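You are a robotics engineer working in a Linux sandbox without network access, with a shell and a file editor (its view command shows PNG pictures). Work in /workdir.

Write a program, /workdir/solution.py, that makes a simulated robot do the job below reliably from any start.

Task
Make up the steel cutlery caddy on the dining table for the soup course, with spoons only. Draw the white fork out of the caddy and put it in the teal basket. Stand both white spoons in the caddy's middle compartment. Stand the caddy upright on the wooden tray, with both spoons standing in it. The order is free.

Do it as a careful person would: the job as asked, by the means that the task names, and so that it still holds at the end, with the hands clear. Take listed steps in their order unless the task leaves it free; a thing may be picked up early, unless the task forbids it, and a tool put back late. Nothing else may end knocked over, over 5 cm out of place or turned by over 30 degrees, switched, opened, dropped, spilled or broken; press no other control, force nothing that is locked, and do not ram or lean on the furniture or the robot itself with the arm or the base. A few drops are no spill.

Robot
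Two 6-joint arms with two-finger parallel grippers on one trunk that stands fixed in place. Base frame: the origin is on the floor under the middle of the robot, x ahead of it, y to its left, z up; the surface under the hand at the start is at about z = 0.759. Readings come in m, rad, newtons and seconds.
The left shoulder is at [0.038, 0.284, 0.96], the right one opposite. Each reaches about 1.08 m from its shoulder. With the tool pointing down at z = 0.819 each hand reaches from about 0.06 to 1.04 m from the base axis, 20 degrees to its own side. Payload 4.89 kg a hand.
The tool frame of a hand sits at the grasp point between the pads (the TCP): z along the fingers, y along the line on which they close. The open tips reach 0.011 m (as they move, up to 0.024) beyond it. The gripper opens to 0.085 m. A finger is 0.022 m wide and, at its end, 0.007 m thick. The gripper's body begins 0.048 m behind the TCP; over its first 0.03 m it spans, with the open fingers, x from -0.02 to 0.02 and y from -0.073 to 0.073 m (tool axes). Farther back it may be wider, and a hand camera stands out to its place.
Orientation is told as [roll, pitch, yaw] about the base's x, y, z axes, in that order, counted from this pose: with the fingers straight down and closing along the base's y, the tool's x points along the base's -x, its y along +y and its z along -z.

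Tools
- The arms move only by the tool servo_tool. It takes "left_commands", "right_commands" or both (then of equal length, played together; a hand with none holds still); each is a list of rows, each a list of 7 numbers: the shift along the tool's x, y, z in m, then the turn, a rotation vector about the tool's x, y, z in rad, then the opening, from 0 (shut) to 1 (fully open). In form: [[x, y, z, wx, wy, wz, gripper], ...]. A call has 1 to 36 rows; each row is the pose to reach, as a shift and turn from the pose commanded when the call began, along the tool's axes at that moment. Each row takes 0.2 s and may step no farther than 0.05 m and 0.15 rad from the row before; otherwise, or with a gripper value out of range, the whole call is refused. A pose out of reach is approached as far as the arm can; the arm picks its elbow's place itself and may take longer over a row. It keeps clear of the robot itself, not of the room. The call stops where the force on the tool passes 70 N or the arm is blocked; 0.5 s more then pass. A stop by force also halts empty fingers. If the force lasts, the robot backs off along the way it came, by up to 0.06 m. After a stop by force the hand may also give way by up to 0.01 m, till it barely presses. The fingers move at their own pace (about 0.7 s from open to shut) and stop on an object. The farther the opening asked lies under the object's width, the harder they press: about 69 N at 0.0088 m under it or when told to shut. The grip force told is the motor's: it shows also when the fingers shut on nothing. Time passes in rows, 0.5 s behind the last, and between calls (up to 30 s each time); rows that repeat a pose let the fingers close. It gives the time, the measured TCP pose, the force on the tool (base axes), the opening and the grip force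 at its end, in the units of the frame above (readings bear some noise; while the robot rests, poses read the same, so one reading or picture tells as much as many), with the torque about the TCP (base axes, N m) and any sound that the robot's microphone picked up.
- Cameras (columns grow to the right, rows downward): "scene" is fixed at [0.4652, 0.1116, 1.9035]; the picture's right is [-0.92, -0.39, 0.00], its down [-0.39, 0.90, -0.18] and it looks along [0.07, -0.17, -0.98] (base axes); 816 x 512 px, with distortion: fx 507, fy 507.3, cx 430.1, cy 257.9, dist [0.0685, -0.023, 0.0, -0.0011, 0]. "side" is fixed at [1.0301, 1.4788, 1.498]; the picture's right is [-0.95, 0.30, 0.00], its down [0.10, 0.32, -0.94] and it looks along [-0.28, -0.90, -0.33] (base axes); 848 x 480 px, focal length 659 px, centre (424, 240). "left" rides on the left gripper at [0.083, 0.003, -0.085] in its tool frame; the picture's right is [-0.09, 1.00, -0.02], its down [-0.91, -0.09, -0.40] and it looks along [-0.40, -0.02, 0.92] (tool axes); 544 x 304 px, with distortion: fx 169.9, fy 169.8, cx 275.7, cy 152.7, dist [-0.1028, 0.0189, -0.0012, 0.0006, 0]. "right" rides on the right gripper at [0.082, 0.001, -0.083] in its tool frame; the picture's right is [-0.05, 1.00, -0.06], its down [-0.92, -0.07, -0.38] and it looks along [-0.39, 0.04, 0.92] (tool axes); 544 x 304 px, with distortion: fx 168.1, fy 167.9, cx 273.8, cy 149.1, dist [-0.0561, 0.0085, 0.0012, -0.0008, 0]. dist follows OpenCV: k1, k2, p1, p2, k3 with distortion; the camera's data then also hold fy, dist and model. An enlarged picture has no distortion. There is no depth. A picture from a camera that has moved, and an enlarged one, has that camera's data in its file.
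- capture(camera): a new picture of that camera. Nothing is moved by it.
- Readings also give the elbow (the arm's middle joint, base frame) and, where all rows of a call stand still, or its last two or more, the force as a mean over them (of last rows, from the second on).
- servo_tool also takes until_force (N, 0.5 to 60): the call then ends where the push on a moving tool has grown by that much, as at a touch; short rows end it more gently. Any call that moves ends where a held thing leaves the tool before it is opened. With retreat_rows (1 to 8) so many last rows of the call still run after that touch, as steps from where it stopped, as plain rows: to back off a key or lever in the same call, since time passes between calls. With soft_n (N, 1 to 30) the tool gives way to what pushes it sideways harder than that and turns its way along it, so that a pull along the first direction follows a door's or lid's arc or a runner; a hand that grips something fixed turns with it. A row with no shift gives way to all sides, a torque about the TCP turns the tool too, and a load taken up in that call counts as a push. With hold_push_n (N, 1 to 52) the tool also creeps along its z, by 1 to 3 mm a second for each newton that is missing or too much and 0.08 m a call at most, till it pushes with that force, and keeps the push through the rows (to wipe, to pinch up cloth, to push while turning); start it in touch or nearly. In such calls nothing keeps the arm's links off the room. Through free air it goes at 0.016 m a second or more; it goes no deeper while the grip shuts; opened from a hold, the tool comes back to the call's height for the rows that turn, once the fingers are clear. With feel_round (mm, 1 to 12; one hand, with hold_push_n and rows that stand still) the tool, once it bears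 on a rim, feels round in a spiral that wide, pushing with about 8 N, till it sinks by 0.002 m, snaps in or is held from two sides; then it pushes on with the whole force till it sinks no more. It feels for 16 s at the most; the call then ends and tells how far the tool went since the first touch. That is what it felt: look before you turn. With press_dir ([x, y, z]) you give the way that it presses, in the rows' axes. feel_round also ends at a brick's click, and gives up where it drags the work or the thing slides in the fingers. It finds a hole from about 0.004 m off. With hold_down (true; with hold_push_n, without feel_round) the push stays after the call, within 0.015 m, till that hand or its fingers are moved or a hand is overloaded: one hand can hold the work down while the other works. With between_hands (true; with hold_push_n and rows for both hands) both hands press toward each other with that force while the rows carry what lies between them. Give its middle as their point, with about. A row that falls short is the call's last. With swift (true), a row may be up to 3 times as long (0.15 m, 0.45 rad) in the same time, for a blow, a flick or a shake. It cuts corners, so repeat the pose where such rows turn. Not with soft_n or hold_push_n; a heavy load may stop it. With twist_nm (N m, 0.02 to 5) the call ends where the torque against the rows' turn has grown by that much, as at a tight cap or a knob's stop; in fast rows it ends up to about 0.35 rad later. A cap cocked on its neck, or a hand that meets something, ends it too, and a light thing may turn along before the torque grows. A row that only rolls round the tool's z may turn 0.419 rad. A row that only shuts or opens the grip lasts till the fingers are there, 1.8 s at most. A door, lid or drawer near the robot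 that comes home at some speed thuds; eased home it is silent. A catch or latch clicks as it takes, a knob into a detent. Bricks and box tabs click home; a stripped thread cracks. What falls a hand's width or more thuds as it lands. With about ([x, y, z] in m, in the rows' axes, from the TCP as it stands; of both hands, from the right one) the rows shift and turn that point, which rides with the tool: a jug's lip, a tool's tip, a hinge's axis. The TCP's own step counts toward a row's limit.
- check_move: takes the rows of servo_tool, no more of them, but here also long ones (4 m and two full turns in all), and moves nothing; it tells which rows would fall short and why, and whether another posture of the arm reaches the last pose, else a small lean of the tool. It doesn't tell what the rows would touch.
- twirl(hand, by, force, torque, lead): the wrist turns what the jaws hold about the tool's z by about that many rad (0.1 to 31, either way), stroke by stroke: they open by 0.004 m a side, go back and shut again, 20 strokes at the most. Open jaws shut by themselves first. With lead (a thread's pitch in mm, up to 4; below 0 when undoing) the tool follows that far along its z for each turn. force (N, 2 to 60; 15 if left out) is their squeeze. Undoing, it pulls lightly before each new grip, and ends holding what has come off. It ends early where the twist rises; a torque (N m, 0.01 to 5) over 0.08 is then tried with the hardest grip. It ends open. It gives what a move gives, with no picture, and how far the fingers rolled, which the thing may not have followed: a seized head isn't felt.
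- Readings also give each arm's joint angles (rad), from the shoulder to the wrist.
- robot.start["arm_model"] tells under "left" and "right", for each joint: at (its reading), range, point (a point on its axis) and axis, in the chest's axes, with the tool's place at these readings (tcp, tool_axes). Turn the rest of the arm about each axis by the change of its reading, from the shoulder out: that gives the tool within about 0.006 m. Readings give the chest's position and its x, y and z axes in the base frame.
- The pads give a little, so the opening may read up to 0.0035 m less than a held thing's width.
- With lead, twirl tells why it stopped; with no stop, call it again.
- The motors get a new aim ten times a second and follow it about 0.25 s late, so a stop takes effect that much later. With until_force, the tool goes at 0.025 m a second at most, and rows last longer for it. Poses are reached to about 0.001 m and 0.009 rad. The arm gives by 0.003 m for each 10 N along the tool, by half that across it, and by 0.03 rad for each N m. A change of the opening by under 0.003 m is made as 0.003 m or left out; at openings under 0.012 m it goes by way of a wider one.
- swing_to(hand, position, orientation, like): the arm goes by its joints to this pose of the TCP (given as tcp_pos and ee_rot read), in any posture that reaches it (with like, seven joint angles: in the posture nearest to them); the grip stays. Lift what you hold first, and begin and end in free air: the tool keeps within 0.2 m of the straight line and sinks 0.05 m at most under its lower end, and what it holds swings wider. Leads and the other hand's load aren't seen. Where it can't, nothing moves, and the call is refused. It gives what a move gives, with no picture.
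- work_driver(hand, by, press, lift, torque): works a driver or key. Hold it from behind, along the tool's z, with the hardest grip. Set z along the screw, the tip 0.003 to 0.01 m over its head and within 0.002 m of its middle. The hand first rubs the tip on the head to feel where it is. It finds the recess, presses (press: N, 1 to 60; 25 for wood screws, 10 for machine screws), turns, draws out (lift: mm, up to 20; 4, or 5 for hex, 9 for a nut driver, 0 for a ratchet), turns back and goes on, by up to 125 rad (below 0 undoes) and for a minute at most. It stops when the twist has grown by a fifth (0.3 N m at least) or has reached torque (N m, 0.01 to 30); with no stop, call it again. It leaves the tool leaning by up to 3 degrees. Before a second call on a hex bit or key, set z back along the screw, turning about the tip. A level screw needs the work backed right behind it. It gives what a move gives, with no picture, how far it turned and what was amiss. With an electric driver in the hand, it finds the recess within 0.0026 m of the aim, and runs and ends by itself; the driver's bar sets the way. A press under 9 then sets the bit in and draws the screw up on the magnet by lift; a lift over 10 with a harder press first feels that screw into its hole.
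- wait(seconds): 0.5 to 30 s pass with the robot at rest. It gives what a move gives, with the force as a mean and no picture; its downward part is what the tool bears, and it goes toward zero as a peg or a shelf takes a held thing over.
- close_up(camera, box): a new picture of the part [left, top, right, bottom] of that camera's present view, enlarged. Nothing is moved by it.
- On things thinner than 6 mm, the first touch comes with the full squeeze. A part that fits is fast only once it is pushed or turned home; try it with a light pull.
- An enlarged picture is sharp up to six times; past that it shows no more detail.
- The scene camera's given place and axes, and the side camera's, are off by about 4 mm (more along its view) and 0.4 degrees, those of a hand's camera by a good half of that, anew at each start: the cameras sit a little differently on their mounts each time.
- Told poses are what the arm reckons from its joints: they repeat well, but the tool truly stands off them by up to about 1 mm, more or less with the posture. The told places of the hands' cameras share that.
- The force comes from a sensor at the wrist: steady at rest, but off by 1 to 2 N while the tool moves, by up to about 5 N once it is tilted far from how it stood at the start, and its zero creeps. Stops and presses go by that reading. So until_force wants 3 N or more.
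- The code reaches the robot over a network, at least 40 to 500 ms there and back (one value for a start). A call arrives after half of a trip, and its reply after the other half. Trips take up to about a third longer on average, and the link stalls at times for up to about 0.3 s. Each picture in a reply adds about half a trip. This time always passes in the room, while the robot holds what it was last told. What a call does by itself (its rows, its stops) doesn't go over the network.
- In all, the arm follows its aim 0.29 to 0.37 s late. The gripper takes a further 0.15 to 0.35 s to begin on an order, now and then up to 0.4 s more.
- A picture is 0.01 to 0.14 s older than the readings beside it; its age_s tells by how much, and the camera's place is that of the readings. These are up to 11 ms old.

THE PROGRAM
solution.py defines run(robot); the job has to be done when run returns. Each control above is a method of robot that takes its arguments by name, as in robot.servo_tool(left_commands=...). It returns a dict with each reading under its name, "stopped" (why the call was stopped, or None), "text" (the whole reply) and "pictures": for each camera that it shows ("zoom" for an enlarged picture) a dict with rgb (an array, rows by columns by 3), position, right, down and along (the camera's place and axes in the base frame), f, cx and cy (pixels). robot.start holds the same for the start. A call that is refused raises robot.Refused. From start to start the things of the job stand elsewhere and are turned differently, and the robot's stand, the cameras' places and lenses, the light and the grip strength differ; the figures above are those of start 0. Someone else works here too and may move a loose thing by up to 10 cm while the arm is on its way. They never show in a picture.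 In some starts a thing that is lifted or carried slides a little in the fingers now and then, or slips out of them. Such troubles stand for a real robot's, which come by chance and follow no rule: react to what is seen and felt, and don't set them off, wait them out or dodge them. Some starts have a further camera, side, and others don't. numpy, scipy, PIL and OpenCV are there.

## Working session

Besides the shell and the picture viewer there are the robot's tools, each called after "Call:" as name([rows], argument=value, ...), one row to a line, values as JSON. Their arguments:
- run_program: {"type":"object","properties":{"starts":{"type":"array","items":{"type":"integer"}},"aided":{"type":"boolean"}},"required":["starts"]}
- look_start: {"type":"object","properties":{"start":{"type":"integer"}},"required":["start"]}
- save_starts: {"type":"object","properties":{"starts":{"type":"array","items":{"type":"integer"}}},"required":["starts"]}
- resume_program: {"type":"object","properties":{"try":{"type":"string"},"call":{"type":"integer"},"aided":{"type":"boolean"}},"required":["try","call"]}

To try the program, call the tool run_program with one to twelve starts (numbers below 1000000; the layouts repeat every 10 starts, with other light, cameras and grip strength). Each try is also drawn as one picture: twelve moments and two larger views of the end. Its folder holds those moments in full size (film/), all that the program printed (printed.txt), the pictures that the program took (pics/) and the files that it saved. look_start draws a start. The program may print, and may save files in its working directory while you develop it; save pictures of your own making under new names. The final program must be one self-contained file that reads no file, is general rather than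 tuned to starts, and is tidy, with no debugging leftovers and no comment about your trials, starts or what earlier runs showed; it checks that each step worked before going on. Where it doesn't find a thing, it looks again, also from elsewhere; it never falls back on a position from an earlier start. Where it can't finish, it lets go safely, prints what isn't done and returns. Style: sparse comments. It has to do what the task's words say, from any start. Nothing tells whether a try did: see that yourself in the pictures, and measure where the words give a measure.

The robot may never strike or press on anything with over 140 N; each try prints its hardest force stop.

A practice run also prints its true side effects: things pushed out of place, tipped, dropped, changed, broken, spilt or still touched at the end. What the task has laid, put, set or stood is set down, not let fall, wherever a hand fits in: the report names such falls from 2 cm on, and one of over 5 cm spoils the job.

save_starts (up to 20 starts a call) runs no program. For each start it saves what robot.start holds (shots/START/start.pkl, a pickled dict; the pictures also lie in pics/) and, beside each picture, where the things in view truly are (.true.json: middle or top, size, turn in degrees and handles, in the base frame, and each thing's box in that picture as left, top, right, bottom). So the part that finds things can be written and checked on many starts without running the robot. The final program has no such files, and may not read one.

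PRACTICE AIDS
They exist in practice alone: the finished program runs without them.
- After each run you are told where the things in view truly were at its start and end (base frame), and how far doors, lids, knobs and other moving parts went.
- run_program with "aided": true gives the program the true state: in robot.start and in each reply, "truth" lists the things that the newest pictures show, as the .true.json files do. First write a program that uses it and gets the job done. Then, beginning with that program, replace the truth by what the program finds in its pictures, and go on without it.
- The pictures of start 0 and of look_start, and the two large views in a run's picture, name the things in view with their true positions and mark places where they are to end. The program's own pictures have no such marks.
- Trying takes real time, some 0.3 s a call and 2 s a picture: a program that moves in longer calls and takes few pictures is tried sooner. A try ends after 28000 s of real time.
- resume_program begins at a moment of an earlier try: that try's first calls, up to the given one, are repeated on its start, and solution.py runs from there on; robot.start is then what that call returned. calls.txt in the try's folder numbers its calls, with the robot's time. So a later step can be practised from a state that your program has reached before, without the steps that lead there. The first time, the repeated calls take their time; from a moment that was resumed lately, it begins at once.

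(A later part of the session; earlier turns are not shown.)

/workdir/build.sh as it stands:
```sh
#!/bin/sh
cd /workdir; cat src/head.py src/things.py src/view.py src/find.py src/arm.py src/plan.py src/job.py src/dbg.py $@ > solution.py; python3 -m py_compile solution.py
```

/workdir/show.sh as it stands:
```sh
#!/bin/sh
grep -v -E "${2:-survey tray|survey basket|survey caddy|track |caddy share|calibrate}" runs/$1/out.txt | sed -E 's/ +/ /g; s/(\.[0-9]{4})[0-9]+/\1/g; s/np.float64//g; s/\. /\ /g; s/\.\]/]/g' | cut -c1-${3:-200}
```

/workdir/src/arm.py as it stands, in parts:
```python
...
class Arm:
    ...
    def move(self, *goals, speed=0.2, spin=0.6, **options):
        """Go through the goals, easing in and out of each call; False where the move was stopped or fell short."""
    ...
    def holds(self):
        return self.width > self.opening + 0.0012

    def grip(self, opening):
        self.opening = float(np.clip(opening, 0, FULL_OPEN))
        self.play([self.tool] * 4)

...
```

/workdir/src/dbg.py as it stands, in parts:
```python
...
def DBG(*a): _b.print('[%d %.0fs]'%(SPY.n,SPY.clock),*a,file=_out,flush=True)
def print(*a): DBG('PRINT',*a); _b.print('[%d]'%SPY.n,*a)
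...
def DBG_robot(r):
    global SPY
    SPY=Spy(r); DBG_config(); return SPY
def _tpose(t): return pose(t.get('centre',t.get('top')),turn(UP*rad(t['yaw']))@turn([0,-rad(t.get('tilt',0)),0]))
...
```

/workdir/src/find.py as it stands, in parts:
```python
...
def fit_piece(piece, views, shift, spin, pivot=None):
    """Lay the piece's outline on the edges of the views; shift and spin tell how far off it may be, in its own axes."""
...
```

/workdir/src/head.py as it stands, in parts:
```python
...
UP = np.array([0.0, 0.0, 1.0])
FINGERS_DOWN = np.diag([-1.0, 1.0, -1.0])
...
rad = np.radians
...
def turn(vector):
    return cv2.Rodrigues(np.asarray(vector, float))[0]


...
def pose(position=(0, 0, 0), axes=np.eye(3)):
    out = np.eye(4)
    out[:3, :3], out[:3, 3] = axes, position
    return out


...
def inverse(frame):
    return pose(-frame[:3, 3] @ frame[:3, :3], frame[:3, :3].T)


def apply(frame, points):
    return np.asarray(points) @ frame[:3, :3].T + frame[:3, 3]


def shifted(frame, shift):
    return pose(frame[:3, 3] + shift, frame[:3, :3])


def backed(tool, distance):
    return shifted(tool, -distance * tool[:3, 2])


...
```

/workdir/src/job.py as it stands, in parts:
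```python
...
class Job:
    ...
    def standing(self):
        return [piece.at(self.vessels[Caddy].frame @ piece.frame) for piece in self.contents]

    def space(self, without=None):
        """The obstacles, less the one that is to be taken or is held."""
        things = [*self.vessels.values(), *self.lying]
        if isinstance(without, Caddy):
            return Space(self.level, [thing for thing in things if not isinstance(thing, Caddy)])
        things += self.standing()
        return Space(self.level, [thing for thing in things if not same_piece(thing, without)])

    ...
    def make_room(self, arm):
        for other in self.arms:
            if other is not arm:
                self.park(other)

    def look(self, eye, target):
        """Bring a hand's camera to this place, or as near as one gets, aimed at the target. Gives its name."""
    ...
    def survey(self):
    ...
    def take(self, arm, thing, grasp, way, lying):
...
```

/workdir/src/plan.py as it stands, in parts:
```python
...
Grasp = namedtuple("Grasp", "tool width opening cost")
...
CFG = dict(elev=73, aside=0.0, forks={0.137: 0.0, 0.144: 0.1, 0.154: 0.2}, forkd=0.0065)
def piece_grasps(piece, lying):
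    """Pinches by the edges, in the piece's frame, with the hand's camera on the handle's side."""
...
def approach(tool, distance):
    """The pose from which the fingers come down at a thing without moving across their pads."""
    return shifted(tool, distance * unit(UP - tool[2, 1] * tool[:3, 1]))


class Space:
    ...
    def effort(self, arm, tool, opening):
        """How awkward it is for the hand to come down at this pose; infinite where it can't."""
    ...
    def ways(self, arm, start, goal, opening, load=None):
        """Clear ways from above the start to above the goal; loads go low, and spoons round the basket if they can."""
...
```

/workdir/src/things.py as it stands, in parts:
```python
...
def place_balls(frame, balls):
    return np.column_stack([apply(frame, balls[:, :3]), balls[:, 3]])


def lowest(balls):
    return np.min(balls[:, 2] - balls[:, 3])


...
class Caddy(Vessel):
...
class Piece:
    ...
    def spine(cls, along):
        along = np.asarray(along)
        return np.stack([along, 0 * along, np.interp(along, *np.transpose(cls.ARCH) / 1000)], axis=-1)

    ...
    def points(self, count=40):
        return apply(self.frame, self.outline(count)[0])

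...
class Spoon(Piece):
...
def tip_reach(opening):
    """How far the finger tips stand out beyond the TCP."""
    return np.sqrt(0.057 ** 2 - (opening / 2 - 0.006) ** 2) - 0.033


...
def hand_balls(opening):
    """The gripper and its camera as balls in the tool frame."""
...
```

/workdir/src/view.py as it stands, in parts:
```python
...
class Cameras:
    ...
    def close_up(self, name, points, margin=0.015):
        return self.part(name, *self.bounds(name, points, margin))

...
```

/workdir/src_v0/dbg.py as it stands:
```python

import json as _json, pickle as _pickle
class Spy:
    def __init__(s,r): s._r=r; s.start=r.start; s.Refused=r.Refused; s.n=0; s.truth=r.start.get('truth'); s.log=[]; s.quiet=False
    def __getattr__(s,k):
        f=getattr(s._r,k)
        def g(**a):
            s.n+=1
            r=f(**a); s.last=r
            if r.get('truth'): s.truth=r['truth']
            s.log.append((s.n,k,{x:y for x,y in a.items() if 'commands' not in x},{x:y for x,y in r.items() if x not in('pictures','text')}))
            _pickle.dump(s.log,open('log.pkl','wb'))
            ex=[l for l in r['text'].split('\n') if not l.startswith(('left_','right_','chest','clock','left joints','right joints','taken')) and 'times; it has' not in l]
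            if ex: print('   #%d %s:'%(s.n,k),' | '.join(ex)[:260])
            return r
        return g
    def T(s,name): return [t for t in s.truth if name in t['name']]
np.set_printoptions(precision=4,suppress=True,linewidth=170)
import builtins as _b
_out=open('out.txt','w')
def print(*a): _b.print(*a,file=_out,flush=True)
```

```bash
cd /workdir && cat t4.py; cat truth.py | head -30; ./show.sh 010_start38 | sed -n 18,150p | cut -c1-190
```

```text
from util import *
import time,sys
for m in ('arm','plan','job'): exec(open(f'src/{m}.py').read())
src=open('src/dbg.py').read(); exec(src[src.index('def DBG_plan'):src.index('def DBG_end')])
class Fake:
    Refused=ValueError
    def __init__(s,k): s.start=pickle.load(open(f'shots/{k}/start.pkl','rb'))
    def check_move(s,**k): return {'text':''}
def mk(k):
    T=true_things(runlog(runs('006')[k])[0][3]['truth'])
    j=Job(Fake(k)); j.level=T['caddy'].frame[2,3]; j.vessels={Tray:T['tray'],Basket:T['basket'],Caddy:T['caddy']}
    for a in j.arms: a.tool=a.parking()
    for s in T['spoon']: s.frame=j.bed(s)
    return j,T
if __name__=='__main__':
  for k in map(int,sys.argv[1:]):
    j,T=mk(k); print('== layout',k); t0=time.time(); C=T['caddy']
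    j.contents=[T['fork'].at(inverse(C.frame)@T['fork'].frame)]
    j.plan(T['fork'],False,Basket) or print('FORK FAIL'); j.contents=[]
    for s in T['spoon']:
        p=j.plan(s,True,Caddy)
        if not p: print('SPOON relocate',j.plan(s,True,None) is not None); continue
        j.contents.append(Spoon(j.placings(s,Caddy,[(p[0],p[1],0)])[0][3].frame))
    j.plan(C,False,Tray) or print('CADDY FAIL'); print('%.0fs'%(time.time()-t0))
import json,glob
def truth(i):
    out=[]
    for c in ('scene','side','left','right'):
        try: t=json.load(open(f'shots/{i}/pics/000_{c}.true.json'))['things']
        except FileNotFoundError: continue
        for x in t:
            x={k:v for k,v in x.items() if k!='box'}
            if x not in out: out.append(x)
    return sorted(out,key=lambda x:x['name'])
if __name__=='__main__':
    for i in range(20):
        print(i)
        for x in truth(i): print('   ',*x.values())
[65 107s] gripped 0.0346 22.1 0.0342
[68 112s] in hand spoon m0.76 [0.59 0.024 0.953] tilt 6 up 0.99 err head[-0 0 3] foot[ 0 -1 23] true tilt 15
[71 117s] plan 0.40 right pad [127 0 14] open 0.035 lean 32 -> 32 slack 0.61 0.37 spot [ 4 0 10] yaw 0 elev 73
[73 117s] in hand spoon m0.83 [ 0.645 -0.373 1.071] tilt 80 up 0.16 err head[-0 4 2] foot[-1 1 5] true tilt 81
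[76 121s] in hand spoon m0.83 [ 0.646 -0.373 1.075] tilt 80 up 0.17 err head[-1 3 1] foot[-1 -0 5] true tilt 81
[78 123s] plan 0.23 right pad [129 -0 16] open 0.034 lean 24 -> 25 slack 0.72 0.46 spot [ 4 0 10] yaw 0 elev 73
[80 123s] in hand spoon m0.65 [ 0.643 -0.374 1.073] tilt 73 up 0.29 err head[-1 1 4] foot[-1 0 3] true tilt 73
[83 135s] servo_tool stopped in row 15 (right hand): the force on the tool changed by as much as was asked; the commanded pose now lies on the row's line, as far along as the tool got
[83 135s] lowered True 0.0028 [-0.5 0.2 3 ]
[84 137s] released 0.0371 0.0371
[99 152s] contents [600, 1144, 265] ['0.00', '0.25', '0.10'] 0.6976
[99 152s] standing head[ 33 -1 136] foot[1 5 9] spoon m0.70 [ 0.646 -0.374 0.9 ] tilt 72 up 0.31 err head[-4 1 -0] foot[-4 6 5] true tilt 74
[99 152s] guesses [([0.33, -0.02], (0.85))]
[102 163s] examined spoon m0.82 [ 0.318 -0.068 0.776] tilt 0 up 1.00 err head[-0 -2 -1] foot[-0 -3 -1] true tilt 0
[105 172s] plan 1.04 left pad [131 0 7] open 0.050 lean 7 -> 7 slack 0.54 0.55 spot [326 -49 765] yaw 39 elev 0
[107 178s] recheck spoon m0.85 [ 0.319 -0.069 0.776] tilt 0 up 1.00 err head[-0 -0 -0] foot[-0 -1 -1] true tilt 0
[109 185s] recheck spoon m0.88 [ 0.32 -0.068 0.776] tilt 0 up 1.00 err head[-1 -1 -0] foot[-1 -1 -1] true tilt 0
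[111 191s] gripped 0.0346 22.1 0.0342
[114 196s] in hand spoon m0.91 [ 0.318 -0.069 0.956] tilt 1 up 1.00 err head[-0 -0 -1] foot[-0 -0 -3] true tilt 0
[117 203s] servo_tool stopped in row 9 (left hand): the held thing left the tool; the commanded pose is now the measured one
[117 203s] PRINT Looking again: the spoon has slipped out of the fingers.
[132 219s] contents [594, 1157, 265] ['0.00', '0.25', '0.10'] 0.6855
[132 219s] standing head[ 33 -1 136] foot[1 5 9] spoon m0.69 [ 0.646 -0.374 0.9 ] tilt 72 up 0.31 err head[-3 1 0] foot[-4 6 5] true tilt 74
[132 219s] guesses [([0.29, 0.03], (0.84))]
[137 233s] examined spoon m0.85 [0.256 0.062 0.776] tilt 0 up 1.00 err head[-1 -0 -1] foot[-1 0 -1] true tilt 0
[140 239s] plan 1.81 right pad [125 0 11] open 0.050 lean 42 -> 31 slack 0.61 0.10 spot [-4 0 10] yaw 180 elev 73
[143 247s] recheck spoon m0.79 [0.255 0.061 0.776] tilt -0 up 1.00 err head[-1 0 -0] foot[-1 1 -0] true tilt 0
[145 255s] recheck spoon m0.82 [0.255 0.062 0.776] tilt -0 up 1.00 err head[-0 1 0] foot[-0 1 1] true tilt 0
[147 260s] gripped 0.0346 22.3 0.0342
[150 265s] in hand spoon m0.82 [0.254 0.062 0.956] tilt -1 up 1.00 err head[0 1 1] foot[0 0 3] true tilt 0
[154 278s] servo_tool heard: thud, thud | stopped in row 11 (right hand): the held thing left the tool; the commanded pose is now the measured one
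[154 278s] PRINT Looking again: the spoon has slipped out of the fingers.
[167 292s] contents [600, 1146, 265] ['0.00', '0.26', '0.10'] 0.7069
[167 292s] standing head[ 33 -1 136] foot[1 4 9] spoon m0.71 [ 0.646 -0.374 0.9 ] tilt 72 up 0.31 err head[-3 1 0] foot[-4 4 5] true tilt 74
[167 292s] guesses [([0.55, -0.24], (0.86))]
[170 300s] examined spoon m0.81 [ 0.568 -0.29 0.775] tilt 0 up 1.00 err head[-97 -3 -9] foot[162 1 11] true tilt 1
[173 306s] plan 1.19 left pad [132 0 8] open 0.050 lean 14 -> 14 slack 0.76 0.70 spot [ 499 -303 765] yaw 49 elev 0
[175 312s] recheck spoon m0.91 [ 0.571 -0.291 0.775] tilt 0 up 1.00 err head[-99 -0 -9] foot[160 2 11] true tilt 1
[177 319s] recheck spoon m0.85 [ 0.57 -0.29 0.775] tilt 0 up 1.00 err head[-98 -1 -9] foot[162 1 11] true tilt 1
[179 327s] servo_tool stopped in row 4 (left hand): the held thing left the tool; the commanded pose is now the measured one
[179 327s] gripped 0.0237 4.1 0.0342
[180 329s] PRINT Looking again: the fingers did not close on the spoon as they should.
[195 349s] contents [607, 1146, 267] ['0.00', '0.26', '0.10'] 0.7059
[195 349s] standing head[ 33 -1 135] foot[1 5 9] spoon m0.71 [ 0.646 -0.374 0.9 ] tilt 72 up 0.31 err head[-4 1 -0] foot[-4 6 5] true tilt 74
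[195 349s] guesses [([0.55, -0.24], (0.85))]
[198 358s] examined spoon m0.81 [ 0.567 -0.292 0.775] tilt -0 up 1.00 err head[-97 -3 -9] foot[163 0 11] true tilt 1
[201 364s] plan 1.22 left pad [132 0 8] open 0.050 lean 14 -> 14 slack 0.74 0.69 spot [ 498 -304 765] yaw 48 elev 0
[203 370s] recheck spoon m0.91 [ 0.571 -0.294 0.775] tilt -0 up 1.00 err head[-100 -0 -9] foot[160 1 11] true tilt 1
[205 377s] recheck spoon m0.89 [ 0.57 -0.289 0.775] tilt -0 up 1.00 err head[-95 1 -9] foot[164 -1 11] true tilt 1
[207 383s] servo_tool stopped in row 4 (left hand): the held thing left the tool; the commanded pose is now the measured one
[207 383s] gripped 0.0227 5.0 0.0342
[208 386s] PRINT Looking again: the fingers did not close on the spoon as they should.
[223 406s] contents [594, 1151, 267] ['0.00', '0.26', '0.10'] 0.7088
[223 406s] standing head[ 33 -1 136] foot[1 5 9] spoon m0.71 [ 0.646 -0.374 0.9 ] tilt 72 up 0.31 err head[-4 1 0] foot[-4 5 5] true tilt 74
[223 406s] guesses [([0.55, -0.25], (0.86))]
[226 415s] examined spoon m0.81 [ 0.568 -0.294 0.775] tilt -0 up 1.00 err head[-99 -3 -9] foot[161 1 11] true tilt 1
[229 421s] plan 1.25 left pad [132 0 8] open 0.050 lean 14 -> 14 slack 0.73 0.69 spot [ 498 -304 765] yaw 46 elev 0
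[231 427s] recheck spoon m0.91 [ 0.571 -0.295 0.775] tilt -0 up 1.00 err head[-100 -0 -9] foot[159 2 11] true tilt 1
[233 434s] recheck spoon m0.32 [ 0.564 -0.294 0.775] tilt -0 up 1.00 err head[-144 13 -10] foot[116 10 10] true tilt 1
[233 434s] PRINT Looking again: the spoon has been moved.
[248 454s] contents [601, 1155, 265] ['0.00', '0.26', '0.10'] 0.7069
[248 454s] standing head[ 33 0 136] foot[0 1 9] spoon m0.71 [ 0.646 -0.373 0.901] tilt 72 up 0.31 err head[-3 2 0] foot[-4 1 5] true tilt 74
[248 454s] guesses [([0.52, -0.21], (0.86))]
[251 463s] examined spoon m0.81 [ 0.535 -0.255 0.775] tilt -0 up 1.00 err head[-98 -3 -9] foot[162 0 11] true tilt 1
[254 471s] plan 1.02 left pad [131 0 7] open 0.050 lean 7 -> 7 slack 0.84 0.95 spot [ 465 -265 765] yaw 46 elev 0
[256 477s] recheck spoon m0.91 [ 0.538 -0.256 0.775] tilt -0 up 1.00 err head[-100 0 -9] foot[160 2 11] true tilt 1
[258 484s] recheck spoon m0.88 [ 0.537 -0.256 0.775] tilt -0 up 1.00 err head[-99 -1 -9] foot[161 -0 11] true tilt 1
[260 491s] gripped 0.0262 8.5 0.0342
[261 492s] PRINT Looking again: the fingers did not close on the spoon as they should.
[276 512s] contents [604, 1150, 266] ['0.00', '0.26', '0.11'] 0.7091
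[276 512s] standing head[ 33 -1 136] foot[1 4 9] spoon m0.71 [ 0.646 -0.374 0.9 ] tilt 72 up 0.31 err head[-4 1 0] foot[-4 4 5] true tilt 74
[276 512s] guesses [([0.52, -0.21], (0.85))]
[279 521s] examined spoon m0.82 [ 0.534 -0.256 0.775] tilt -0 up 1.00 err head[-98 -4 -9] foot[161 0 11] true tilt 1
[282 529s] plan 1.02 left pad [131 0 7] open 0.050 lean 7 -> 7 slack 0.84 0.95 spot [ 464 -266 765] yaw 46 elev 0
[284 535s] recheck spoon m0.91 [ 0.538 -0.257 0.775] tilt 0 up 1.00 err head[-100 -0 -9] foot[160 2 11] true tilt 1
[286 542s] recheck spoon m0.87 [ 0.537 -0.256 0.775] tilt -0 up 1.00 err head[-100 -1 -9] foot[160 -1 11] true tilt 1
[288 549s] gripped 0.0269 9.0 0.0342
[289 552s] PRINT Looking again: the fingers did not close on the spoon as they should.
[304 571s] contents [605, 1156, 267] ['0.00', '0.25', '0.11'] 0.6878
[304 571s] standing head[ 33 -1 136] foot[1 5 9] spoon m0.69 [ 0.646 -0.374 0.9 ] tilt 72 up 0.31 err head[-4 1 -0] foot[-4 6 5] true tilt 74
[305 571s] plan 1.93 right pad [ 0 43 100] open 0.018 lean 0 -> 0 slack 0.69 0.64 spot [0 0 9] yaw 0 elev 0
[311 590s] gripped 0.0038 20.1 0.004
[314 593s] in hand 0.72 strayed 0.0069 tilt 1.2 caddy [ 0.613 -0.378 0.831] 9 err [-2.5 1.6 -1.6] -0.4deg
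[317 600s] plan 0.33 right pad [ 0 43 104] open 0.004 lean 1 -> 1 slack 0.56 0.66 spot [0 0 9] yaw 0 elev 0
[319 600s] in hand 0.94 strayed 0.0079 tilt 1.4 caddy [ 0.905 -0.26 0.827] 87 err [-3.4 -1 -1 ] -0.2deg
[322 608s] servo_tool stopped in row 17 (right hand): the force on the tool changed by as much as was asked; the commanded pose now lies on the row's line, as far along as the tool got
[322 608s] lowered True 0.0008 [ 0 -0.9 0.4]
[323 610s] released 0.0141 0.014
[338 631s] contents [664, 1130, 604] ['0.00', '0.17', '0.11'] 0.5479
[338 631s] contents [162, 60, 84] ['0.00', '0.00', '0.00'] None
[338 631s] standing head[ 32 -1 135] foot[-1 4 9] spoon m0.55 [ 0.912 -0.225 0.906] tilt 79 up -0.19 err head[-6 -0 -4] foot[-6 4 2] true tilt 74
[340 642s] END [('plastic fork', 0), ('plastic spoon', 74), ('plastic spoon', 179)] cpu 116
[340 642s] PRINT Not done: the two spoons do not stand in the middle compartment.
```

```bash
cd /workdir && cat > src/e6.py <<'E'

def true_things(tr):
    out={'spoon':[]}
    for t in tr:
        F=_tpose(t); n=t['name']
        if n=='cutlery caddy': F[2,3]=(t['foot_top_z'][0]+t['centre'][2]-0.0625)/2; out['caddy']=Caddy(F)
        if n=='plastic spoon': out['spoon'].append(Spoon(F@pose((-0.0785,0,-0.0056))))
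    return out
def lying_grasp(piece,along,tilt):
    width = round(piece.width(along + np.array([-0.007, 0, 0.007])).max(), 4)
    axes = turn((0, tilt, 0)) @ FINGERS_DOWN
    tool = pose(piece.spine(along) - axes @ (-0.006 * np.sin(tilt), 0, tip_reach(width)), axes)
    depth = (lowest(place_balls(tool, hand_balls(width))) - 0.001) / np.cos(tilt)
    return Grasp(backed(tool,-depth),width,width+0.016,0)
def run(robot):
    robot = DBG_robot(robot)
    job=Job(robot); job.survey()
    def rep(arm,m):
        ts=[t for t in SPY.truth if 'plastic' in t['name']]
        t=min(ts,key=lambda t:np.linalg.norm(t['centre']-arm.tool[:3,3]))
        X=inverse(arm.tool)@_tpose(t)
        DBG('REP',m,arm.width,arm.squeeze,(X[:3,3]*1000).round(0),t['tilt'],arm.stopped and 'LOST')
    def wander(arm,m):
        home=arm.tool.copy()
        for i in range(12):
            if not arm.holds(): return
            arm.move(shifted(home,0.04*UP),shifted(home,0.04*UP+0.02*home[:3,1]*(m!='fork')),home,speed=0.05); rep(arm,m)
    spoons=sorted(true_things(robot.start['truth'])['spoon'],key=lambda s:s.frame[0,3])
    for name,along,s in zip(('neck','bowl'),(0.092,0.127),spoons):
        bed=job.bed(s)
        cam=job.look(apply(bed,(0.08,0,0.31)),apply(bed,(0.08,0,0)))
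        s=fit_piece(Spoon(bed),[job.cameras.close_up(cam,s.points(),0.025)],(0.006,0.006,0.0005),(0.01,0.005,0.07),0.08)
        job.lying=[]
        opts=[(job.space().effort(a,s.frame@g.tool,g.opening)+abs(t-42)/20,a,g) for t in (35,42,49) for a in job.arms for g in [lying_grasp(s,along,rad(t))]]
        c,arm,g=min(opts,key=lambda o:o[0])
        if not np.isfinite(c): DBG('skip'); continue
        job.make_room(arm)
        way=next(job.space().ways(arm,arm.tool,approach(s.frame@g.tool,0.045),g.opening))
        rise=job.rise; job.rise=lambda a:None
        try: job.take(arm,s,g,way,True)
        except Setback as e: DBG('setback',e); job.rise=rise; job.rise(arm); continue
        job.rise=rise
        rep(arm,name+' gripped')
        F=arm.tool@arm.load.frame; G=inverse(arm.load.frame)
        up=[shifted(F@pose(axes=turn((0,-rad(e),0))),0.03*UP)@G for e in (10,25,40,55,70,80)]
        arm.move(*up,speed=0.1); rep(arm,name+' erect')
        wander(arm,name)
        if arm.holds(): arm.move(*up[::-1],shifted(F@G,0.015*UP),speed=0.1)
        arm.grip(0.045); arm.load=None; job.rise(arm)
    CFG['forks']={0.144:0}; CFG['forkd']=0.011
    fork=job.standing()[0]
    opts=[(job.space(fork).effort(a,fork.frame@g.tool,g.opening)+g.cost+abs(np.arccos(-g.tool[2,2])-rad(21))*10+10*(g.tool[2,2]>0),a,g) for a in job.arms for g in piece_grasps(fork,False)]
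    c,arm,g=min(opts,key=lambda o:o[0]); DBG('fork cost',c)
    job.make_room(arm)
    way=next(job.space().ways(arm,arm.tool,approach(fork.frame@g.tool,0.045),g.opening))
    job.take(arm,fork,g,way,False); rep(arm,'fork up')
    wander(arm,'fork')
E
./build.sh src/e6.py
```

```text
(no output)
```

Call:
run_program(starts=[31,33,34,37,38,39,41,51,61,71,81,91], aided=true)

```text
start 31: the program ran to its end; ended at 140 s after 62 calls; force stops 0; side effects: none; picture: runs/013_start31/film.png
truly, at the start (base frame, m): plastic fork middle [0.849, -0.08, 0.848], turned -43.0 degrees; slotted basket middle [0.925, -0.307, 0.817], turned -144.0 degrees; plastic spoon middle [0.522, -0.045, 0.765], turned 142.0 degrees; middle caddy compartment top [0.874, -0.023, 0.769], turned -134.0 degrees; plastic spoon middle [0.701, 0.097, 0.765], turned 136.0 degrees; cutlery caddy middle [0.874, -0.023, 0.822], turned -134.0 degrees; tray top [1.022, 0.229, 0.769], turned -51.0 degrees
truly, at the end (base frame, m): plastic fork middle [0.857, -0.081, 0.85], turned -34.0 degrees; slotted basket middle [0.925, -0.307, 0.817], turned -144.0 degrees; plastic spoon middle [0.517, -0.071, 0.765], turned 168.0 degrees; middle caddy compartment top [0.874, -0.023, 0.769], turned -134.0 degrees; plastic spoon middle [0.755, 0.174, 0.765], turned 144.0 degrees; cutlery caddy middle [0.874, -0.023, 0.822], turned -134.0 degrees; tray top [1.022, 0.229, 0.769], turned -51.0 degrees

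start 33: the program ran to its end; ended at 219 s after 92 calls; force stops 0; side effects: fork caddy is still touched; spoon was dropped, not set down; picture: runs/013_start33/film.png
truly, at the start (base frame, m): plastic fork middle [0.675, 0.169, 0.843], turned -98.0 degrees; slotted basket middle [0.488, -0.309, 0.813], turned 148.0 degrees; plastic spoon middle [0.564, -0.16, 0.761], turned 169.0 degrees; plastic spoon middle [0.423, 0.044, 0.761], turned -115.0 degrees; cutlery caddy middle [0.736, 0.177, 0.818], turned 170.0 degrees; tray top [0.971, -0.19, 0.764], turned 171.0 degrees
truly, at the end (base frame, m): plastic fork middle [0.677, 0.168, 1.015], turned -97.0 degrees; slotted basket middle [0.487, -0.311, 0.813], turned 148.0 degrees; plastic spoon middle [0.555, -0.158, 0.761], turned 178.0 degrees; plastic spoon middle [0.421, 0.043, 0.761], turned -119.0 degrees; cutlery caddy middle [0.736, 0.177, 0.818], turned 170.0 degrees; tray top [0.971, -0.19, 0.764], turned 171.0 degrees

start 34: the program ran to its end; ended at 269 s after 98 calls; force stops 0; side effects: fork caddy is still touched; picture: runs/013_start34/film.png
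truly, at the start (base frame, m): plastic fork middle [0.709, -0.155, 0.851], turned 18.0 degrees; slotted basket middle [0.528, -0.293, 0.82], turned 104.0 degrees; plastic spoon middle [0.473, 0.044, 0.769], turned -81.0 degrees; middle caddy compartment top [0.671, -0.106, 0.772], turned -72.0 degrees; plastic spoon middle [0.333, 0.13, 0.769], turned 60.0 degrees; cutlery caddy middle [0.671, -0.106, 0.825], turned -72.0 degrees; tray top [0.939, -0.056, 0.772], turned -73.0 degrees
truly, at the end (base frame, m): plastic fork middle [0.708, -0.154, 1.021], turned 18.0 degrees; slotted basket middle [0.528, -0.293, 0.82], turned 104.0 degrees; plastic spoon middle [0.405, 0.197, 0.769], turned 126.0 degrees; middle caddy compartment top [0.671, -0.106, 0.772], turned -72.0 degrees; plastic spoon middle [0.31, 0.088, 0.769], turned 62.0 degrees; cutlery caddy middle [0.671, -0.106, 0.825], turned -72.0 degrees; tray top [0.939, -0.056, 0.772], turned -73.0 degrees; wooden tray middle [0.939, -0.056, 0.793], turned -73.0 degrees

start 37: the program ran to its end; ended at 141 s after 60 calls; force stops 0; side effects: none; picture: runs/013_start37/film.png
truly, at the start (base frame, m): plastic fork middle [0.676, 0.077, 0.853], turned 85.0 degrees; slotted basket middle [0.468, -0.148, 0.822], turned 40.0 degrees; plastic spoon middle [0.567, 0.251, 0.77], turned -92.0 degrees; middle caddy compartment top [0.616, 0.062, 0.774], turned -5.0 degrees; plastic spoon middle [0.332, 0.205, 0.77], turned -86.0 degrees; cutlery caddy middle [0.616, 0.062, 0.827], turned -5.0 degrees; tray top [0.898, 0.152, 0.774], turned 100.0 degrees
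truly, at the end (base frame, m): plastic fork middle [0.674, 0.087, 0.856], turned 86.0 degrees; slotted basket middle [0.468, -0.148, 0.822], turned 40.0 degrees; plastic spoon middle [0.567, 0.251, 0.77], turned -92.0 degrees; middle caddy compartment top [0.616, 0.062, 0.774], turned -5.0 degrees; plastic spoon middle [0.331, 0.197, 0.77], turned -88.0 degrees; cutlery caddy middle [0.616, 0.062, 0.827], turned -5.0 degrees; tray top [0.898, 0.152, 0.774], turned 100.0 degrees; wooden tray middle [0.898, 0.152, 0.797], turned 100.0 degrees

start 38: the program ran to its end; ended at 228 s after 94 calls; force stops 0; side effects: none; picture: runs/013_start38/film.png
truly, at the start (base frame, m): plastic fork middle [0.559, -0.409, 0.855], turned -81.0 degrees; slotted basket middle [0.346, -0.232, 0.824], turned -132.0 degrees; plastic spoon middle [0.542, 0.011, 0.772], turned 14.0 degrees; middle caddy compartment top [0.613, -0.38, 0.776], turned -172.0 degrees; plastic spoon middle [0.339, -0.021, 0.772], turned -112.0 degrees; cutlery caddy middle [0.613, -0.38, 0.829], turned -172.0 degrees; tray top [0.907, -0.264, 0.775], turned 87.0 degrees
truly, at the end (base frame, m): plastic fork middle [0.558, -0.392, 0.847], turned -77.0 degrees; slotted basket middle [0.346, -0.233, 0.824], turned -132.0 degrees; plastic spoon middle [0.543, 0.011, 0.772], turned 13.0 degrees; middle caddy compartment top [0.613, -0.38, 0.776], turned -172.0 degrees; plastic spoon middle [0.337, -0.025, 0.772], turned -111.0 degrees; cutlery caddy middle [0.613, -0.38, 0.829], turned -172.0 degrees; tray top [0.907, -0.264, 0.775], turned 87.0 degrees

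start 39: the program ran to its end; ended at 187 s after 74 calls; force stops 0; side effects: fork caddy is still touched; picture: runs/013_start39/film.png
truly, at the start (base frame, m): plastic fork middle [0.823, -0.188, 0.839], turned -47.0 degrees; slotted basket middle [0.637, -0.21, 0.808], turned -51.0 degrees; plastic spoon middle [0.407, 0.061, 0.756], turned -125.0 degrees; middle caddy compartment top [0.852, -0.133, 0.76], turned -138.0 degrees; plastic spoon middle [0.488, -0.047, 0.756], turned -34.0 degrees; cutlery caddy middle [0.852, -0.133, 0.813], turned -138.0 degrees; tray top [0.81, 0.302, 0.76], turned 8.0 degrees
truly, at the end (base frame, m): plastic fork middle [0.822, -0.187, 1.008], turned -47.0 degrees; slotted basket middle [0.637, -0.21, 0.808], turned -51.0 degrees; plastic spoon middle [0.395, 0.064, 0.756], turned -117.0 degrees; middle caddy compartment top [0.852, -0.133, 0.76], turned -138.0 degrees; plastic spoon middle [0.488, -0.047, 0.756], turned -34.0 degrees; cutlery caddy middle [0.852, -0.133, 0.813], turned -138.0 degrees; tray top [0.81, 0.302, 0.76], turned 8.0 degrees

start 41: the program ran to its end; ended at 246 s after 98 calls; force stops 0; side effects: fork caddy is still touched; picture: runs/013_start41/film.png
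truly, at the start (base frame, m): plastic fork middle [0.849, -0.08, 0.848], turned -43.0 degrees; slotted basket middle [0.925, -0.308, 0.817], turned -144.0 degrees; plastic spoon middle [0.522, -0.045, 0.765], turned 142.0 degrees; middle caddy compartment top [0.874, -0.023, 0.769], turned -134.0 degrees; plastic spoon middle [0.701, 0.096, 0.765], turned 136.0 degrees; cutlery caddy middle [0.874, -0.023, 0.822], turned -134.0 degrees; tray top [1.022, 0.229, 0.769], turned -51.0 degrees
truly, at the end (base frame, m): plastic fork middle [0.85, -0.081, 1.017], turned -43.0 degrees; slotted basket middle [0.925, -0.308, 0.817], turned -144.0 degrees; plastic spoon middle [0.526, -0.042, 0.765], turned 136.0 degrees; middle caddy compartment top [0.874, -0.023, 0.769], turned -134.0 degrees; plastic spoon middle [0.702, 0.098, 0.765], turned 132.0 degrees; cutlery caddy middle [0.874, -0.023, 0.822], turned -134.0 degrees; tray top [1.022, 0.229, 0.769], turned -51.0 degrees

start 51: the program ran to its end; ended at 192 s after 81 calls; force stops 0; side effects: fork caddy is still touched; picture: runs/013_start51/film.png
truly, at the start (base frame, m): plastic fork middle [0.849, -0.08, 0.848], turned -43.0 degrees; slotted basket middle [0.925, -0.308, 0.817], turned -144.0 degrees; plastic spoon middle [0.522, -0.045, 0.765], turned 142.0 degrees; middle caddy compartment top [0.874, -0.023, 0.769], turned -134.0 degrees; plastic spoon middle [0.701, 0.097, 0.765], turned 136.0 degrees; cutlery caddy middle [0.874, -0.023, 0.822], turned -134.0 degrees; tray top [1.022, 0.229, 0.769], turned -51.0 degrees
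truly, at the end (base frame, m): plastic fork middle [0.849, -0.08, 1.015], turned -43.0 degrees; slotted basket middle [0.925, -0.308, 0.817], turned -144.0 degrees; plastic spoon middle [0.524, -0.042, 0.765], turned 141.0 degrees; middle caddy compartment top [0.874, -0.023, 0.769], turned -134.0 degrees; plastic spoon middle [0.698, 0.164, 0.765], turned 139.0 degrees; cutlery caddy middle [0.874, -0.023, 0.822], turned -134.0 degrees; tray top [1.022, 0.229, 0.769], turned -51.0 degrees

start 61: the program ran to its end; ended at 207 s after 85 calls; force stops 0; side effects: fork caddy is still touched; picture: runs/013_start61/film.png
truly, at the start (base frame, m): plastic fork middle [0.849, -0.08, 0.848], turned -43.0 degrees; slotted basket middle [0.925, -0.308, 0.817], turned -144.0 degrees; plastic spoon middle [0.522, -0.045, 0.765], turned 142.0 degrees; middle caddy compartment top [0.874, -0.023, 0.769], turned -134.0 degrees; plastic spoon middle [0.701, 0.096, 0.765], turned 136.0 degrees; cutlery caddy middle [0.874, -0.023, 0.822], turned -134.0 degrees; tray top [1.022, 0.229, 0.769], turned -51.0 degrees
truly, at the end (base frame, m): plastic fork middle [0.85, -0.08, 1.019], turned -43.0 degrees; slotted basket middle [0.925, -0.308, 0.817], turned -144.0 degrees; plastic spoon middle [0.513, -0.049, 0.765], turned 145.0 degrees; middle caddy compartment top [0.875, -0.024, 0.769], turned -134.0 degrees; plastic spoon middle [0.733, 0.052, 0.764], turned -116.0 degrees; cutlery caddy middle [0.875, -0.024, 0.822], turned -134.0 degrees; tray top [1.022, 0.229, 0.769], turned -51.0 degrees

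start 71: the program ran to its end; ended at 229 s after 83 calls; force stops 0; side effects: none; picture: runs/013_start71/film.png
truly, at the start (base frame, m): plastic fork middle [0.849, -0.08, 0.848], turned -43.0 degrees; slotted basket middle [0.925, -0.308, 0.817], turned -144.0 degrees; plastic spoon middle [0.522, -0.045, 0.765], turned 142.0 degrees; middle caddy compartment top [0.874, -0.023, 0.769], turned -134.0 degrees; plastic spoon middle [0.701, 0.097, 0.765], turned 136.0 degrees; cutlery caddy middle [0.874, -0.023, 0.822], turned -134.0 degrees; tray top [1.022, 0.229, 0.769], turned -51.0 degrees
truly, at the end (base frame, m): plastic fork middle [0.854, -0.084, 0.85], turned -43.0 degrees; slotted basket middle [0.925, -0.308, 0.817], turned -144.0 degrees; plastic spoon middle [0.526, -0.019, 0.765], turned 161.0 degrees; middle caddy compartment top [0.874, -0.023, 0.769], turned -134.0 degrees; plastic spoon middle [0.7, 0.098, 0.765], turned 128.0 degrees; cutlery caddy middle [0.874, -0.023, 0.822], turned -134.0 degrees; tray top [1.022, 0.229, 0.769], turned -51.0 degrees

start 81: the program ran to its end; ended at 257 s after 97 calls; force stops 0; side effects: fork caddy is still touched; picture: runs/013_start81/film.png
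truly, at the start (base frame, m): plastic fork middle [0.849, -0.08, 0.848], turned -43.0 degrees; slotted basket middle [0.925, -0.308, 0.817], turned -144.0 degrees; plastic spoon middle [0.522, -0.045, 0.765], turned 142.0 degrees; middle caddy compartment top [0.874, -0.023, 0.769], turned -134.0 degrees; plastic spoon middle [0.701, 0.097, 0.765], turned 136.0 degrees; cutlery caddy middle [0.874, -0.023, 0.822], turned -134.0 degrees; tray top [1.022, 0.229, 0.769], turned -51.0 degrees
truly, at the end (base frame, m): plastic fork middle [0.849, -0.08, 1.017], turned -42.0 degrees; slotted basket middle [0.925, -0.308, 0.817], turned -144.0 degrees; plastic spoon middle [0.52, -0.046, 0.765], turned 143.0 degrees; middle caddy compartment top [0.874, -0.023, 0.769], turned -134.0 degrees; plastic spoon middle [0.702, 0.096, 0.765], turned 136.0 degrees; cutlery caddy middle [0.874, -0.023, 0.822], turned -134.0 degrees; tray top [1.022, 0.229, 0.769], turned -51.0 degrees

start 91: the program ran to its end; ended at 193 s after 81 calls; force stops 0; side effects: none; picture: runs/013_start91/film.png
truly, at the start (base frame, m): plastic fork middle [0.849, -0.08, 0.848], turned -43.0 degrees; slotted basket middle [0.925, -0.308, 0.817], turned -144.0 degrees; plastic spoon middle [0.522, -0.045, 0.765], turned 142.0 degrees; plastic spoon middle [0.701, 0.097, 0.765], turned 136.0 degrees; cutlery caddy middle [0.874, -0.023, 0.822], turned -134.0 degrees; tray top [1.022, 0.229, 0.769], turned -51.0 degrees
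truly, at the end (base frame, m): plastic fork middle [0.855, -0.085, 0.85], turned -42.0 degrees; slotted basket middle [0.925, -0.308, 0.817], turned -144.0 degrees; plastic spoon middle [0.52, -0.047, 0.765], turned 143.0 degrees; plastic spoon middle [0.694, 0.096, 0.765], turned 128.0 degrees; cutlery caddy middle [0.874, -0.023, 0.822], turned -134.0 degrees; tray top [1.022, 0.229, 0.769], turned -51.0 degrees
```

```bash
cd /workdir && cat > rep.py <<'E'
import sys,glob,re
for d in sorted(glob.glob(f'runs/{sys.argv[1]}*')):
    print('==',d[5:]); cur=None; line=''; last=None
    for l in open(d+'/out.txt'):
        m=re.match(r'\[\d+ (\d+)s\] REP (\w+)( \w+)? (0\.\d+) ([\d.]+) \[(.*)\] (\d+) (\w+)',l)
        if not m:
            if 'setback' in l or 'skip' in l: print('  ',l.strip())
            continue
        t,n,_,w,f,x,tilt,lost=m.groups(); x=[int(float(v)) for v in x.split()]
        if n!=cur:
            if line: print(line,'until',tl)
            cur=n; line='   %s %sN t0=%s'%(n,f,t); last=None
        if last is None or max(abs(a-b) for a,b in zip(x,last[0]))>2 or abs(float(w)-last[1])>0.0005 or lost=='LOST':
            line+=' | %ss w%.1f %s'%(t,float(w)*1000,'LOST' if lost=='LOST' else ','.join(map(str,x))); last=(x,float(w))
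        tl=t
    print(line,'until',tl)
E
python3 rep.py 013
```

```text
== 013_start31
   [42 92s] setback the spoon has been moved
   neck 20.9N t0=61 | 61s w10.4 2,-1,29 | 65s w9.6 -1,-1,27 | 72s w0.0 LOST until 72
   fork 20.0N t0=126 | 126s w24.8 56,-1,34 | 140s w17.2 LOST until 140
== 013_start33
   neck 84.6N t0=54 | 54s w10.4 3,1,29 until 100
   bowl 65.8N t0=134 | 134s w34.0 28,0,51 | 138s w34.0 27,-2,48 until 154
   fork 82.9N t0=182 | 182s w24.8 56,0,32 until 219
== 013_start34
   neck 86.8N t0=63 | 63s w10.3 3,-1,29 | 92s w9.6 -1,-1,26 until 111
   bowl 84.5N t0=151 | 151s w34.1 29,0,52 | 198s w27.1 LOST until 198
   fork 84.7N t0=231 | 231s w24.7 55,-1,35 until 269
== 013_start37
   [47 112s] skip
   neck 39.0N t0=51 | 51s w10.3 2,0,29 | 80s w9.6 -1,0,26 | 98s w8.9 -3,0,23 until 98
   fork 0.0N t0=141 | 141s w16.8 LOST until 141
== 013_start38
   neck 22.7N t0=53 | 53s w10.2 4,1,29 | 94s w9.3 -1,1,25 until 97
   bowl 22.2N t0=131 | 131s w33.9 29,0,52 until 175
   fork 21.7N t0=209 | 209s w25.0 54,0,40 | 228s w16.3 LOST until 228
== 013_start39
   [20 31s] skip
   bowl 55.4N t0=64 | 64s w34.1 29,0,51 | 67s w34.1 28,-7,49 until 110
   fork 79.3N t0=151 | 151s w24.7 57,0,32 until 187
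== 013_start41
   neck 84.2N t0=59 | 59s w10.0 1,0,29 until 102
   bowl 53.2N t0=129 | 129s w34.0 29,0,52 until 173
   fork 64.8N t0=212 | 212s w24.8 55,-1,34 until 246
== 013_start51
   [54 126s] setback the spoon has been moved
   neck 30.8N t0=59 | 59s w10.4 2,0,29 until 103
   fork 30.3N t0=158 | 158s w24.8 56,1,33 until 192
== 013_start61
   neck 95.0N t0=59 | 59s w10.4 2,0,29 | 63s w9.6 -1,0,27 until 103
   bowl 57.3N t0=132 | 132s w34.0 28,0,53 | 139s w24.0 LOST until 139
   fork 82.1N t0=173 | 173s w24.8 55,0,32 until 207
== 013_start71
   neck 36.9N t0=71 | 71s w10.4 3,0,30 | 99s w0.0 LOST until 99
   bowl 35.8N t0=128 | 128s w34.4 30,0,53 | 143s w33.9 30,3,52 until 176
   fork 36.7N t0=220 | 220s w24.9 56,0,34 | 229s w16.8 LOST until 229
== 013_start81
   neck 67.6N t0=62 | 62s w10.3 2,0,28 until 107
   bowl 40.4N t0=136 | 136s w34.1 28,0,51 until 181
   fork 47.2N t0=222 | 222s w24.9 56,0,32 until 257
== 013_start91
   neck 84.3N t0=68 | 68s w10.4 2,-1,30 until 115
   bowl 57.6N t0=146 | 146s w34.0 28,0,52 | 147s w27.2 LOST until 147
   fork 61.0N t0=185 | 185s w24.8 56,1,34 | 193s w16.8 LOST until 193
```

```bash
cd /workdir && ./show.sh 010_start32 | sed -n '/^\[11[0-9]/,/^\[146/p' | cut -c1-220; echo; ./show.sh 010_start36 'survey|caddy share|calibrate' | sed -n '/^\[5[0-9]/,/^\[9[0-9]/p'; echo;  ./show.sh 010_start37 | sed -n '/^\[12[0-9]/,/^\[188/p'; echo; ./show.sh 010_start35 | grep -E "contents|standing" | head -20; ./show.sh 013_start31 | sed -n '/^\[3[5-9]/,/^\[43/p'
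```

```text
[111 232s] plan 1.18 right pad [125 0 11] open 0.034 lean 32 -> 32 slack 0.03 0.25 spot [ 4 0 10] yaw 0 elev 73
[113 232s] in hand spoon m0.82 [ 0.718 -0.179 1.069] tilt 73 up 0.29 err head[-0 -0 1] foot[-0 -0 2] true tilt 74
[116 245s] lowered False 0.0013 [0.2 1 5 ]
[117 247s] released 0.0383 0.0378
[133 272s] contents [1364, 694, 1207] ['0.12', '0.23', '0.09'] 0.6719
[133 272s] contents [355, 242, 522] ['0.00', '0.26', '0.09'] 0.8165
[133 272s] standing head[-33 -0 133] foot[ 5 -5 9] spoon m0.67 [ 0.779 -0.201 0.894] tilt 77 up -0.23 err head[-5 0 -1] foot[-6 3 10] true tilt 74
[133 272s] standing head[ 33 -0 136] foot[4 1 9] spoon m0.82 [ 0.717 -0.177 0.898] tilt 73 up 0.29 err head[-2 -1 -2] foot[-2 1 -1] true tilt 74
[133 272s] PRINT Looking again: no caddy was found that a hand can take.
[146 299s] contents [1342, 703, 1206] ['0.11', '0.31', '0.08'] 0.7923

[56 105s] in basket [(0.88)]
[56 105s] guesses [([0.5, 0.23], (0.94)), ([0.76, 0.09], (0.88)), ([0.41, 0.59], (0.68)), ([0.43, 0.59], (0.62))]
[59 111s] examined spoon m0.90 [0.517 0.274 0.778] tilt -0 up 1.00 err head[-0 0 0] foot[-0 -1 0] true tilt 0
[62 119s] plan 0.59 left pad [126 0 10] open 0.050 lean 35 -> 38 slack 0.52 0.74 spot [ 4 0 10] yaw 0 elev 73
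[64 123s] recheck spoon m0.89 [0.516 0.274 0.778] tilt -0 up 1.00 err head[-1 1 1] foot[-1 1 1] true tilt 0
[66 131s] recheck spoon m0.90 [0.515 0.273 0.778] tilt -0 up 1.00 err head[-1 1 1] foot[-1 1 1] true tilt 0
[68 137s] gripped 0.0276 0.7 0.0342
[69 139s] PRINT Looking again: the fingers did not close on the spoon as they should.
[84 159s] guesses [([0.49, 0.15], (0.95)), ([0.76, 0.09], (0.88)), ([0.44, 0.59], (0.67)), ([0.42, 0.58], (0.62))]
[87 165s] examined spoon m0.89 [0.5 0.192 0.778] tilt 0 up 1.00 err head[-0 -0 1] foot[-0 0 0] true tilt 0
[90 174s] plan 0.60 left pad [126 0 10] open 0.050 lean 35 -> 38 slack 0.49 0.74 spot [ 4 0 10] yaw 0 elev 73

[122 252s] contents [1165, 571, 811] ['0.13', '0.30', '0.00'] 0.7206
[122 252s] standing head[-34 -0 135] foot[0 3 9] spoon m0.72 [0.648 0.058 0.899] tilt 71 up 0.33 err head[-3 -0 -1] foot[-3 -5 6] true tilt 74
[122 252s] guesses [([0.56, 0.25], (0.84))]
[125 261s] examined spoon m0.85 [0.564 0.201 0.775] tilt 0 up 1.00 err head[-1 -2 1] foot[-1 -1 -0] true tilt 0
[126 261s] plan 1.03 left pad [130 0 7] open 0.050 lean 1 -> 0 slack 0.59 0.60 spot [523 183 764] yaw 58 elev 0
[128 269s] recheck spoon m0.88 [0.566 0.202 0.775] tilt 0 up 1.00 err head[-2 1 1] foot[-2 2 -0] true tilt 0
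[130 277s] recheck spoon m0.89 [0.566 0.202 0.775] tilt 0 up 1.00 err head[-2 0 1] foot[-2 1 0] true tilt 0
[132 283s] gripped 0.0341 23.8 0.0342
[135 288s] in hand spoon m0.88 [0.565 0.202 0.954] tilt 3 up 1.00 err head[-1 0 1] foot[-1 2 -6] true tilt 0
[138 297s] plan 0.91 left pad [130 -0 7] open 0.034 lean 3 -> 3 slack 0.81 0.62 spot [523 183 764] yaw 58 elev 0
[139 297s] in hand spoon m0.86 [0.592 0.293 0.955] tilt -1 up 1.00 err head[-2 1 -6] foot[-3 1 5] true tilt 4
[141 309s] servo_tool stopped in row 15 (left hand): the force on the tool changed by as much as was asked; the commanded pose now lies on the row's line, as far along as the tool got
[141 309s] lowered True 0.0018 [-0.2 -0.2 1.2]
[142 311s] released 0.0379 0.0376
[157 332s] contents [1160, 565, 811] ['0.13', '0.30', '0.00'] 0.7340
[157 332s] standing head[-34 1 136] foot[-1 1 9] spoon m0.73 [0.648 0.058 0.899] tilt 72 up 0.31 err head[-2 -1 -1] foot[-3 -3 5] true tilt 74
[157 332s] guesses [([0.57, 0.25], (0.9))]
[160 341s] examined spoon m0.90 [0.593 0.294 0.775] tilt 0 up 1.00 err head[-0 1 0] foot[-0 1 -0] true tilt 0
[161 341s] plan 1.83 left pad [125 0 11] open 0.050 lean 42 -> 31 slack 0.87 0.07 spot [ 4 0 10] yaw 0 elev 73
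[163 347s] recheck spoon m0.86 [0.594 0.294 0.775] tilt 0 up 1.00 err head[-0 1 0] foot[-0 1 0] true tilt 0
[165 354s] recheck spoon m0.86 [0.594 0.294 0.775] tilt -0 up 1.00 err head[-0 1 1] foot[-0 1 1] true tilt 0
[167 360s] gripped 0.0343 23.4 0.0342
[170 366s] in hand spoon m0.78 [0.592 0.295 0.955] tilt -1 up 1.00 err head[0 0 0] foot[-0 1 4] true tilt 1
[172 370s] servo_tool heard: thud | stopped in row 15 (left hand): the held thing left the tool; the commanded pose is now the measured one
[172 370s] PRINT Looking again: the spoon has slipped out of the fingers.
[185 386s] contents [1177, 564, 810] ['0.13', '0.30', '0.00'] 0.7166
[185 386s] standing head[-34 0 135] foot[-1 2 9] spoon m0.72 [0.648 0.058 0.899] tilt 71 up 0.32 err head[-2 -0 -1] foot[-2 -4 5] true tilt 74
[185 386s] guesses [([0.69, 0.23], (0.88)), ([0.43, -0.08], (0.6))]
[188 395s] examined spoon m0.81 [0.689 0.273 0.773] tilt -0 up 1.00 err head[-102 1 -9] foot[158 1 10] true tilt 1

[17 17s] contents [418, 336, 393] ['0.14', '0.00', '0.00', '0.22', '0.00', '0.00'] 0.6845
[17 17s] standing head[-58 -40 131] foot[-59 7 10] fork m0.68 [ 0.645 -0.292 0.886] tilt 68 up 0.37 err head[-3 -1 1] foot[-3 -2 2] true tilt 69
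[91 151s] contents [553, 1158, 1101] ['0.00', '0.37', '0.11'] 0.8213
[91 151s] standing head[ 32 -0 135] foot[-1 -1 9] spoon m0.82 [ 0.694 -0.206 0.89 ] tilt 71 up 0.32 err head[-3 1 -0] foot[-3 1 4] true tilt 73
[131 228s] contents [743, 1359, 1294] ['0.00', '0.39', '0.10'] 0.7780
[131 228s] contents [13, 115, 47] ['0.00', '0.00', '0.00'] None
[131 228s] standing head[ 24 -1 129] foot[-28 2 10] spoon m0.78 [ 0.687 -0.211 0.883] tilt 62 up 0.47 err head[-3 2 -0] foot[-3 3 1] true tilt 63
[223 366s] contents [744, 1377, 1294] ['0.00', '0.39', '0.10'] 0.7668
[223 366s] contents [17, 124, 49] ['0.00', '0.00', '0.00'] None
[223 366s] standing head[ 24 -1 129] foot[-28 2 10] spoon m0.77 [ 0.687 -0.211 0.883] tilt 62 up 0.47 err head[-3 2 -0] foot[-3 3 1] true tilt 63
[317 497s] contents [754, 1352, 1293] ['0.00', '0.38', '0.10'] 0.7633
[317 497s] contents [20, 108, 54] ['0.00', '0.00', '0.00'] None
[317 497s] standing head[ 24 -1 129] foot[-28 2 10] spoon m0.76 [ 0.687 -0.211 0.883] tilt 62 up 0.46 err head[-3 1 -0] foot[-3 3 1] true tilt 63
[366 577s] contents [756, 1357, 1294] ['0.00', '0.40', '0.10'] 0.7872
[366 577s] contents [27, 113, 47] ['0.00', '0.00', '0.00'] None
[366 577s] standing head[ 24 -1 129] foot[-29 2 10] spoon m0.79 [ 0.687 -0.211 0.884] tilt 62 up 0.47 err head[-3 2 -0] foot[-3 3 2] true tilt 63
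[456 715s] contents [747, 1378, 1292] ['0.00', '0.39', '0.11'] 0.7766
[456 715s] contents [21, 134, 46] ['0.00', '0.00', '0.00'] None
[456 715s] standing head[ 24 -1 129] foot[-28 2 10] spoon m0.78 [ 0.687 -0.211 0.883] tilt 62 up 0.46 err head[-3 2 -0] foot[-3 3 1] true tilt 63
[528 814s] contents [738, 1371, 1293] ['0.00', '0.39', '0.10'] 0.7718
```

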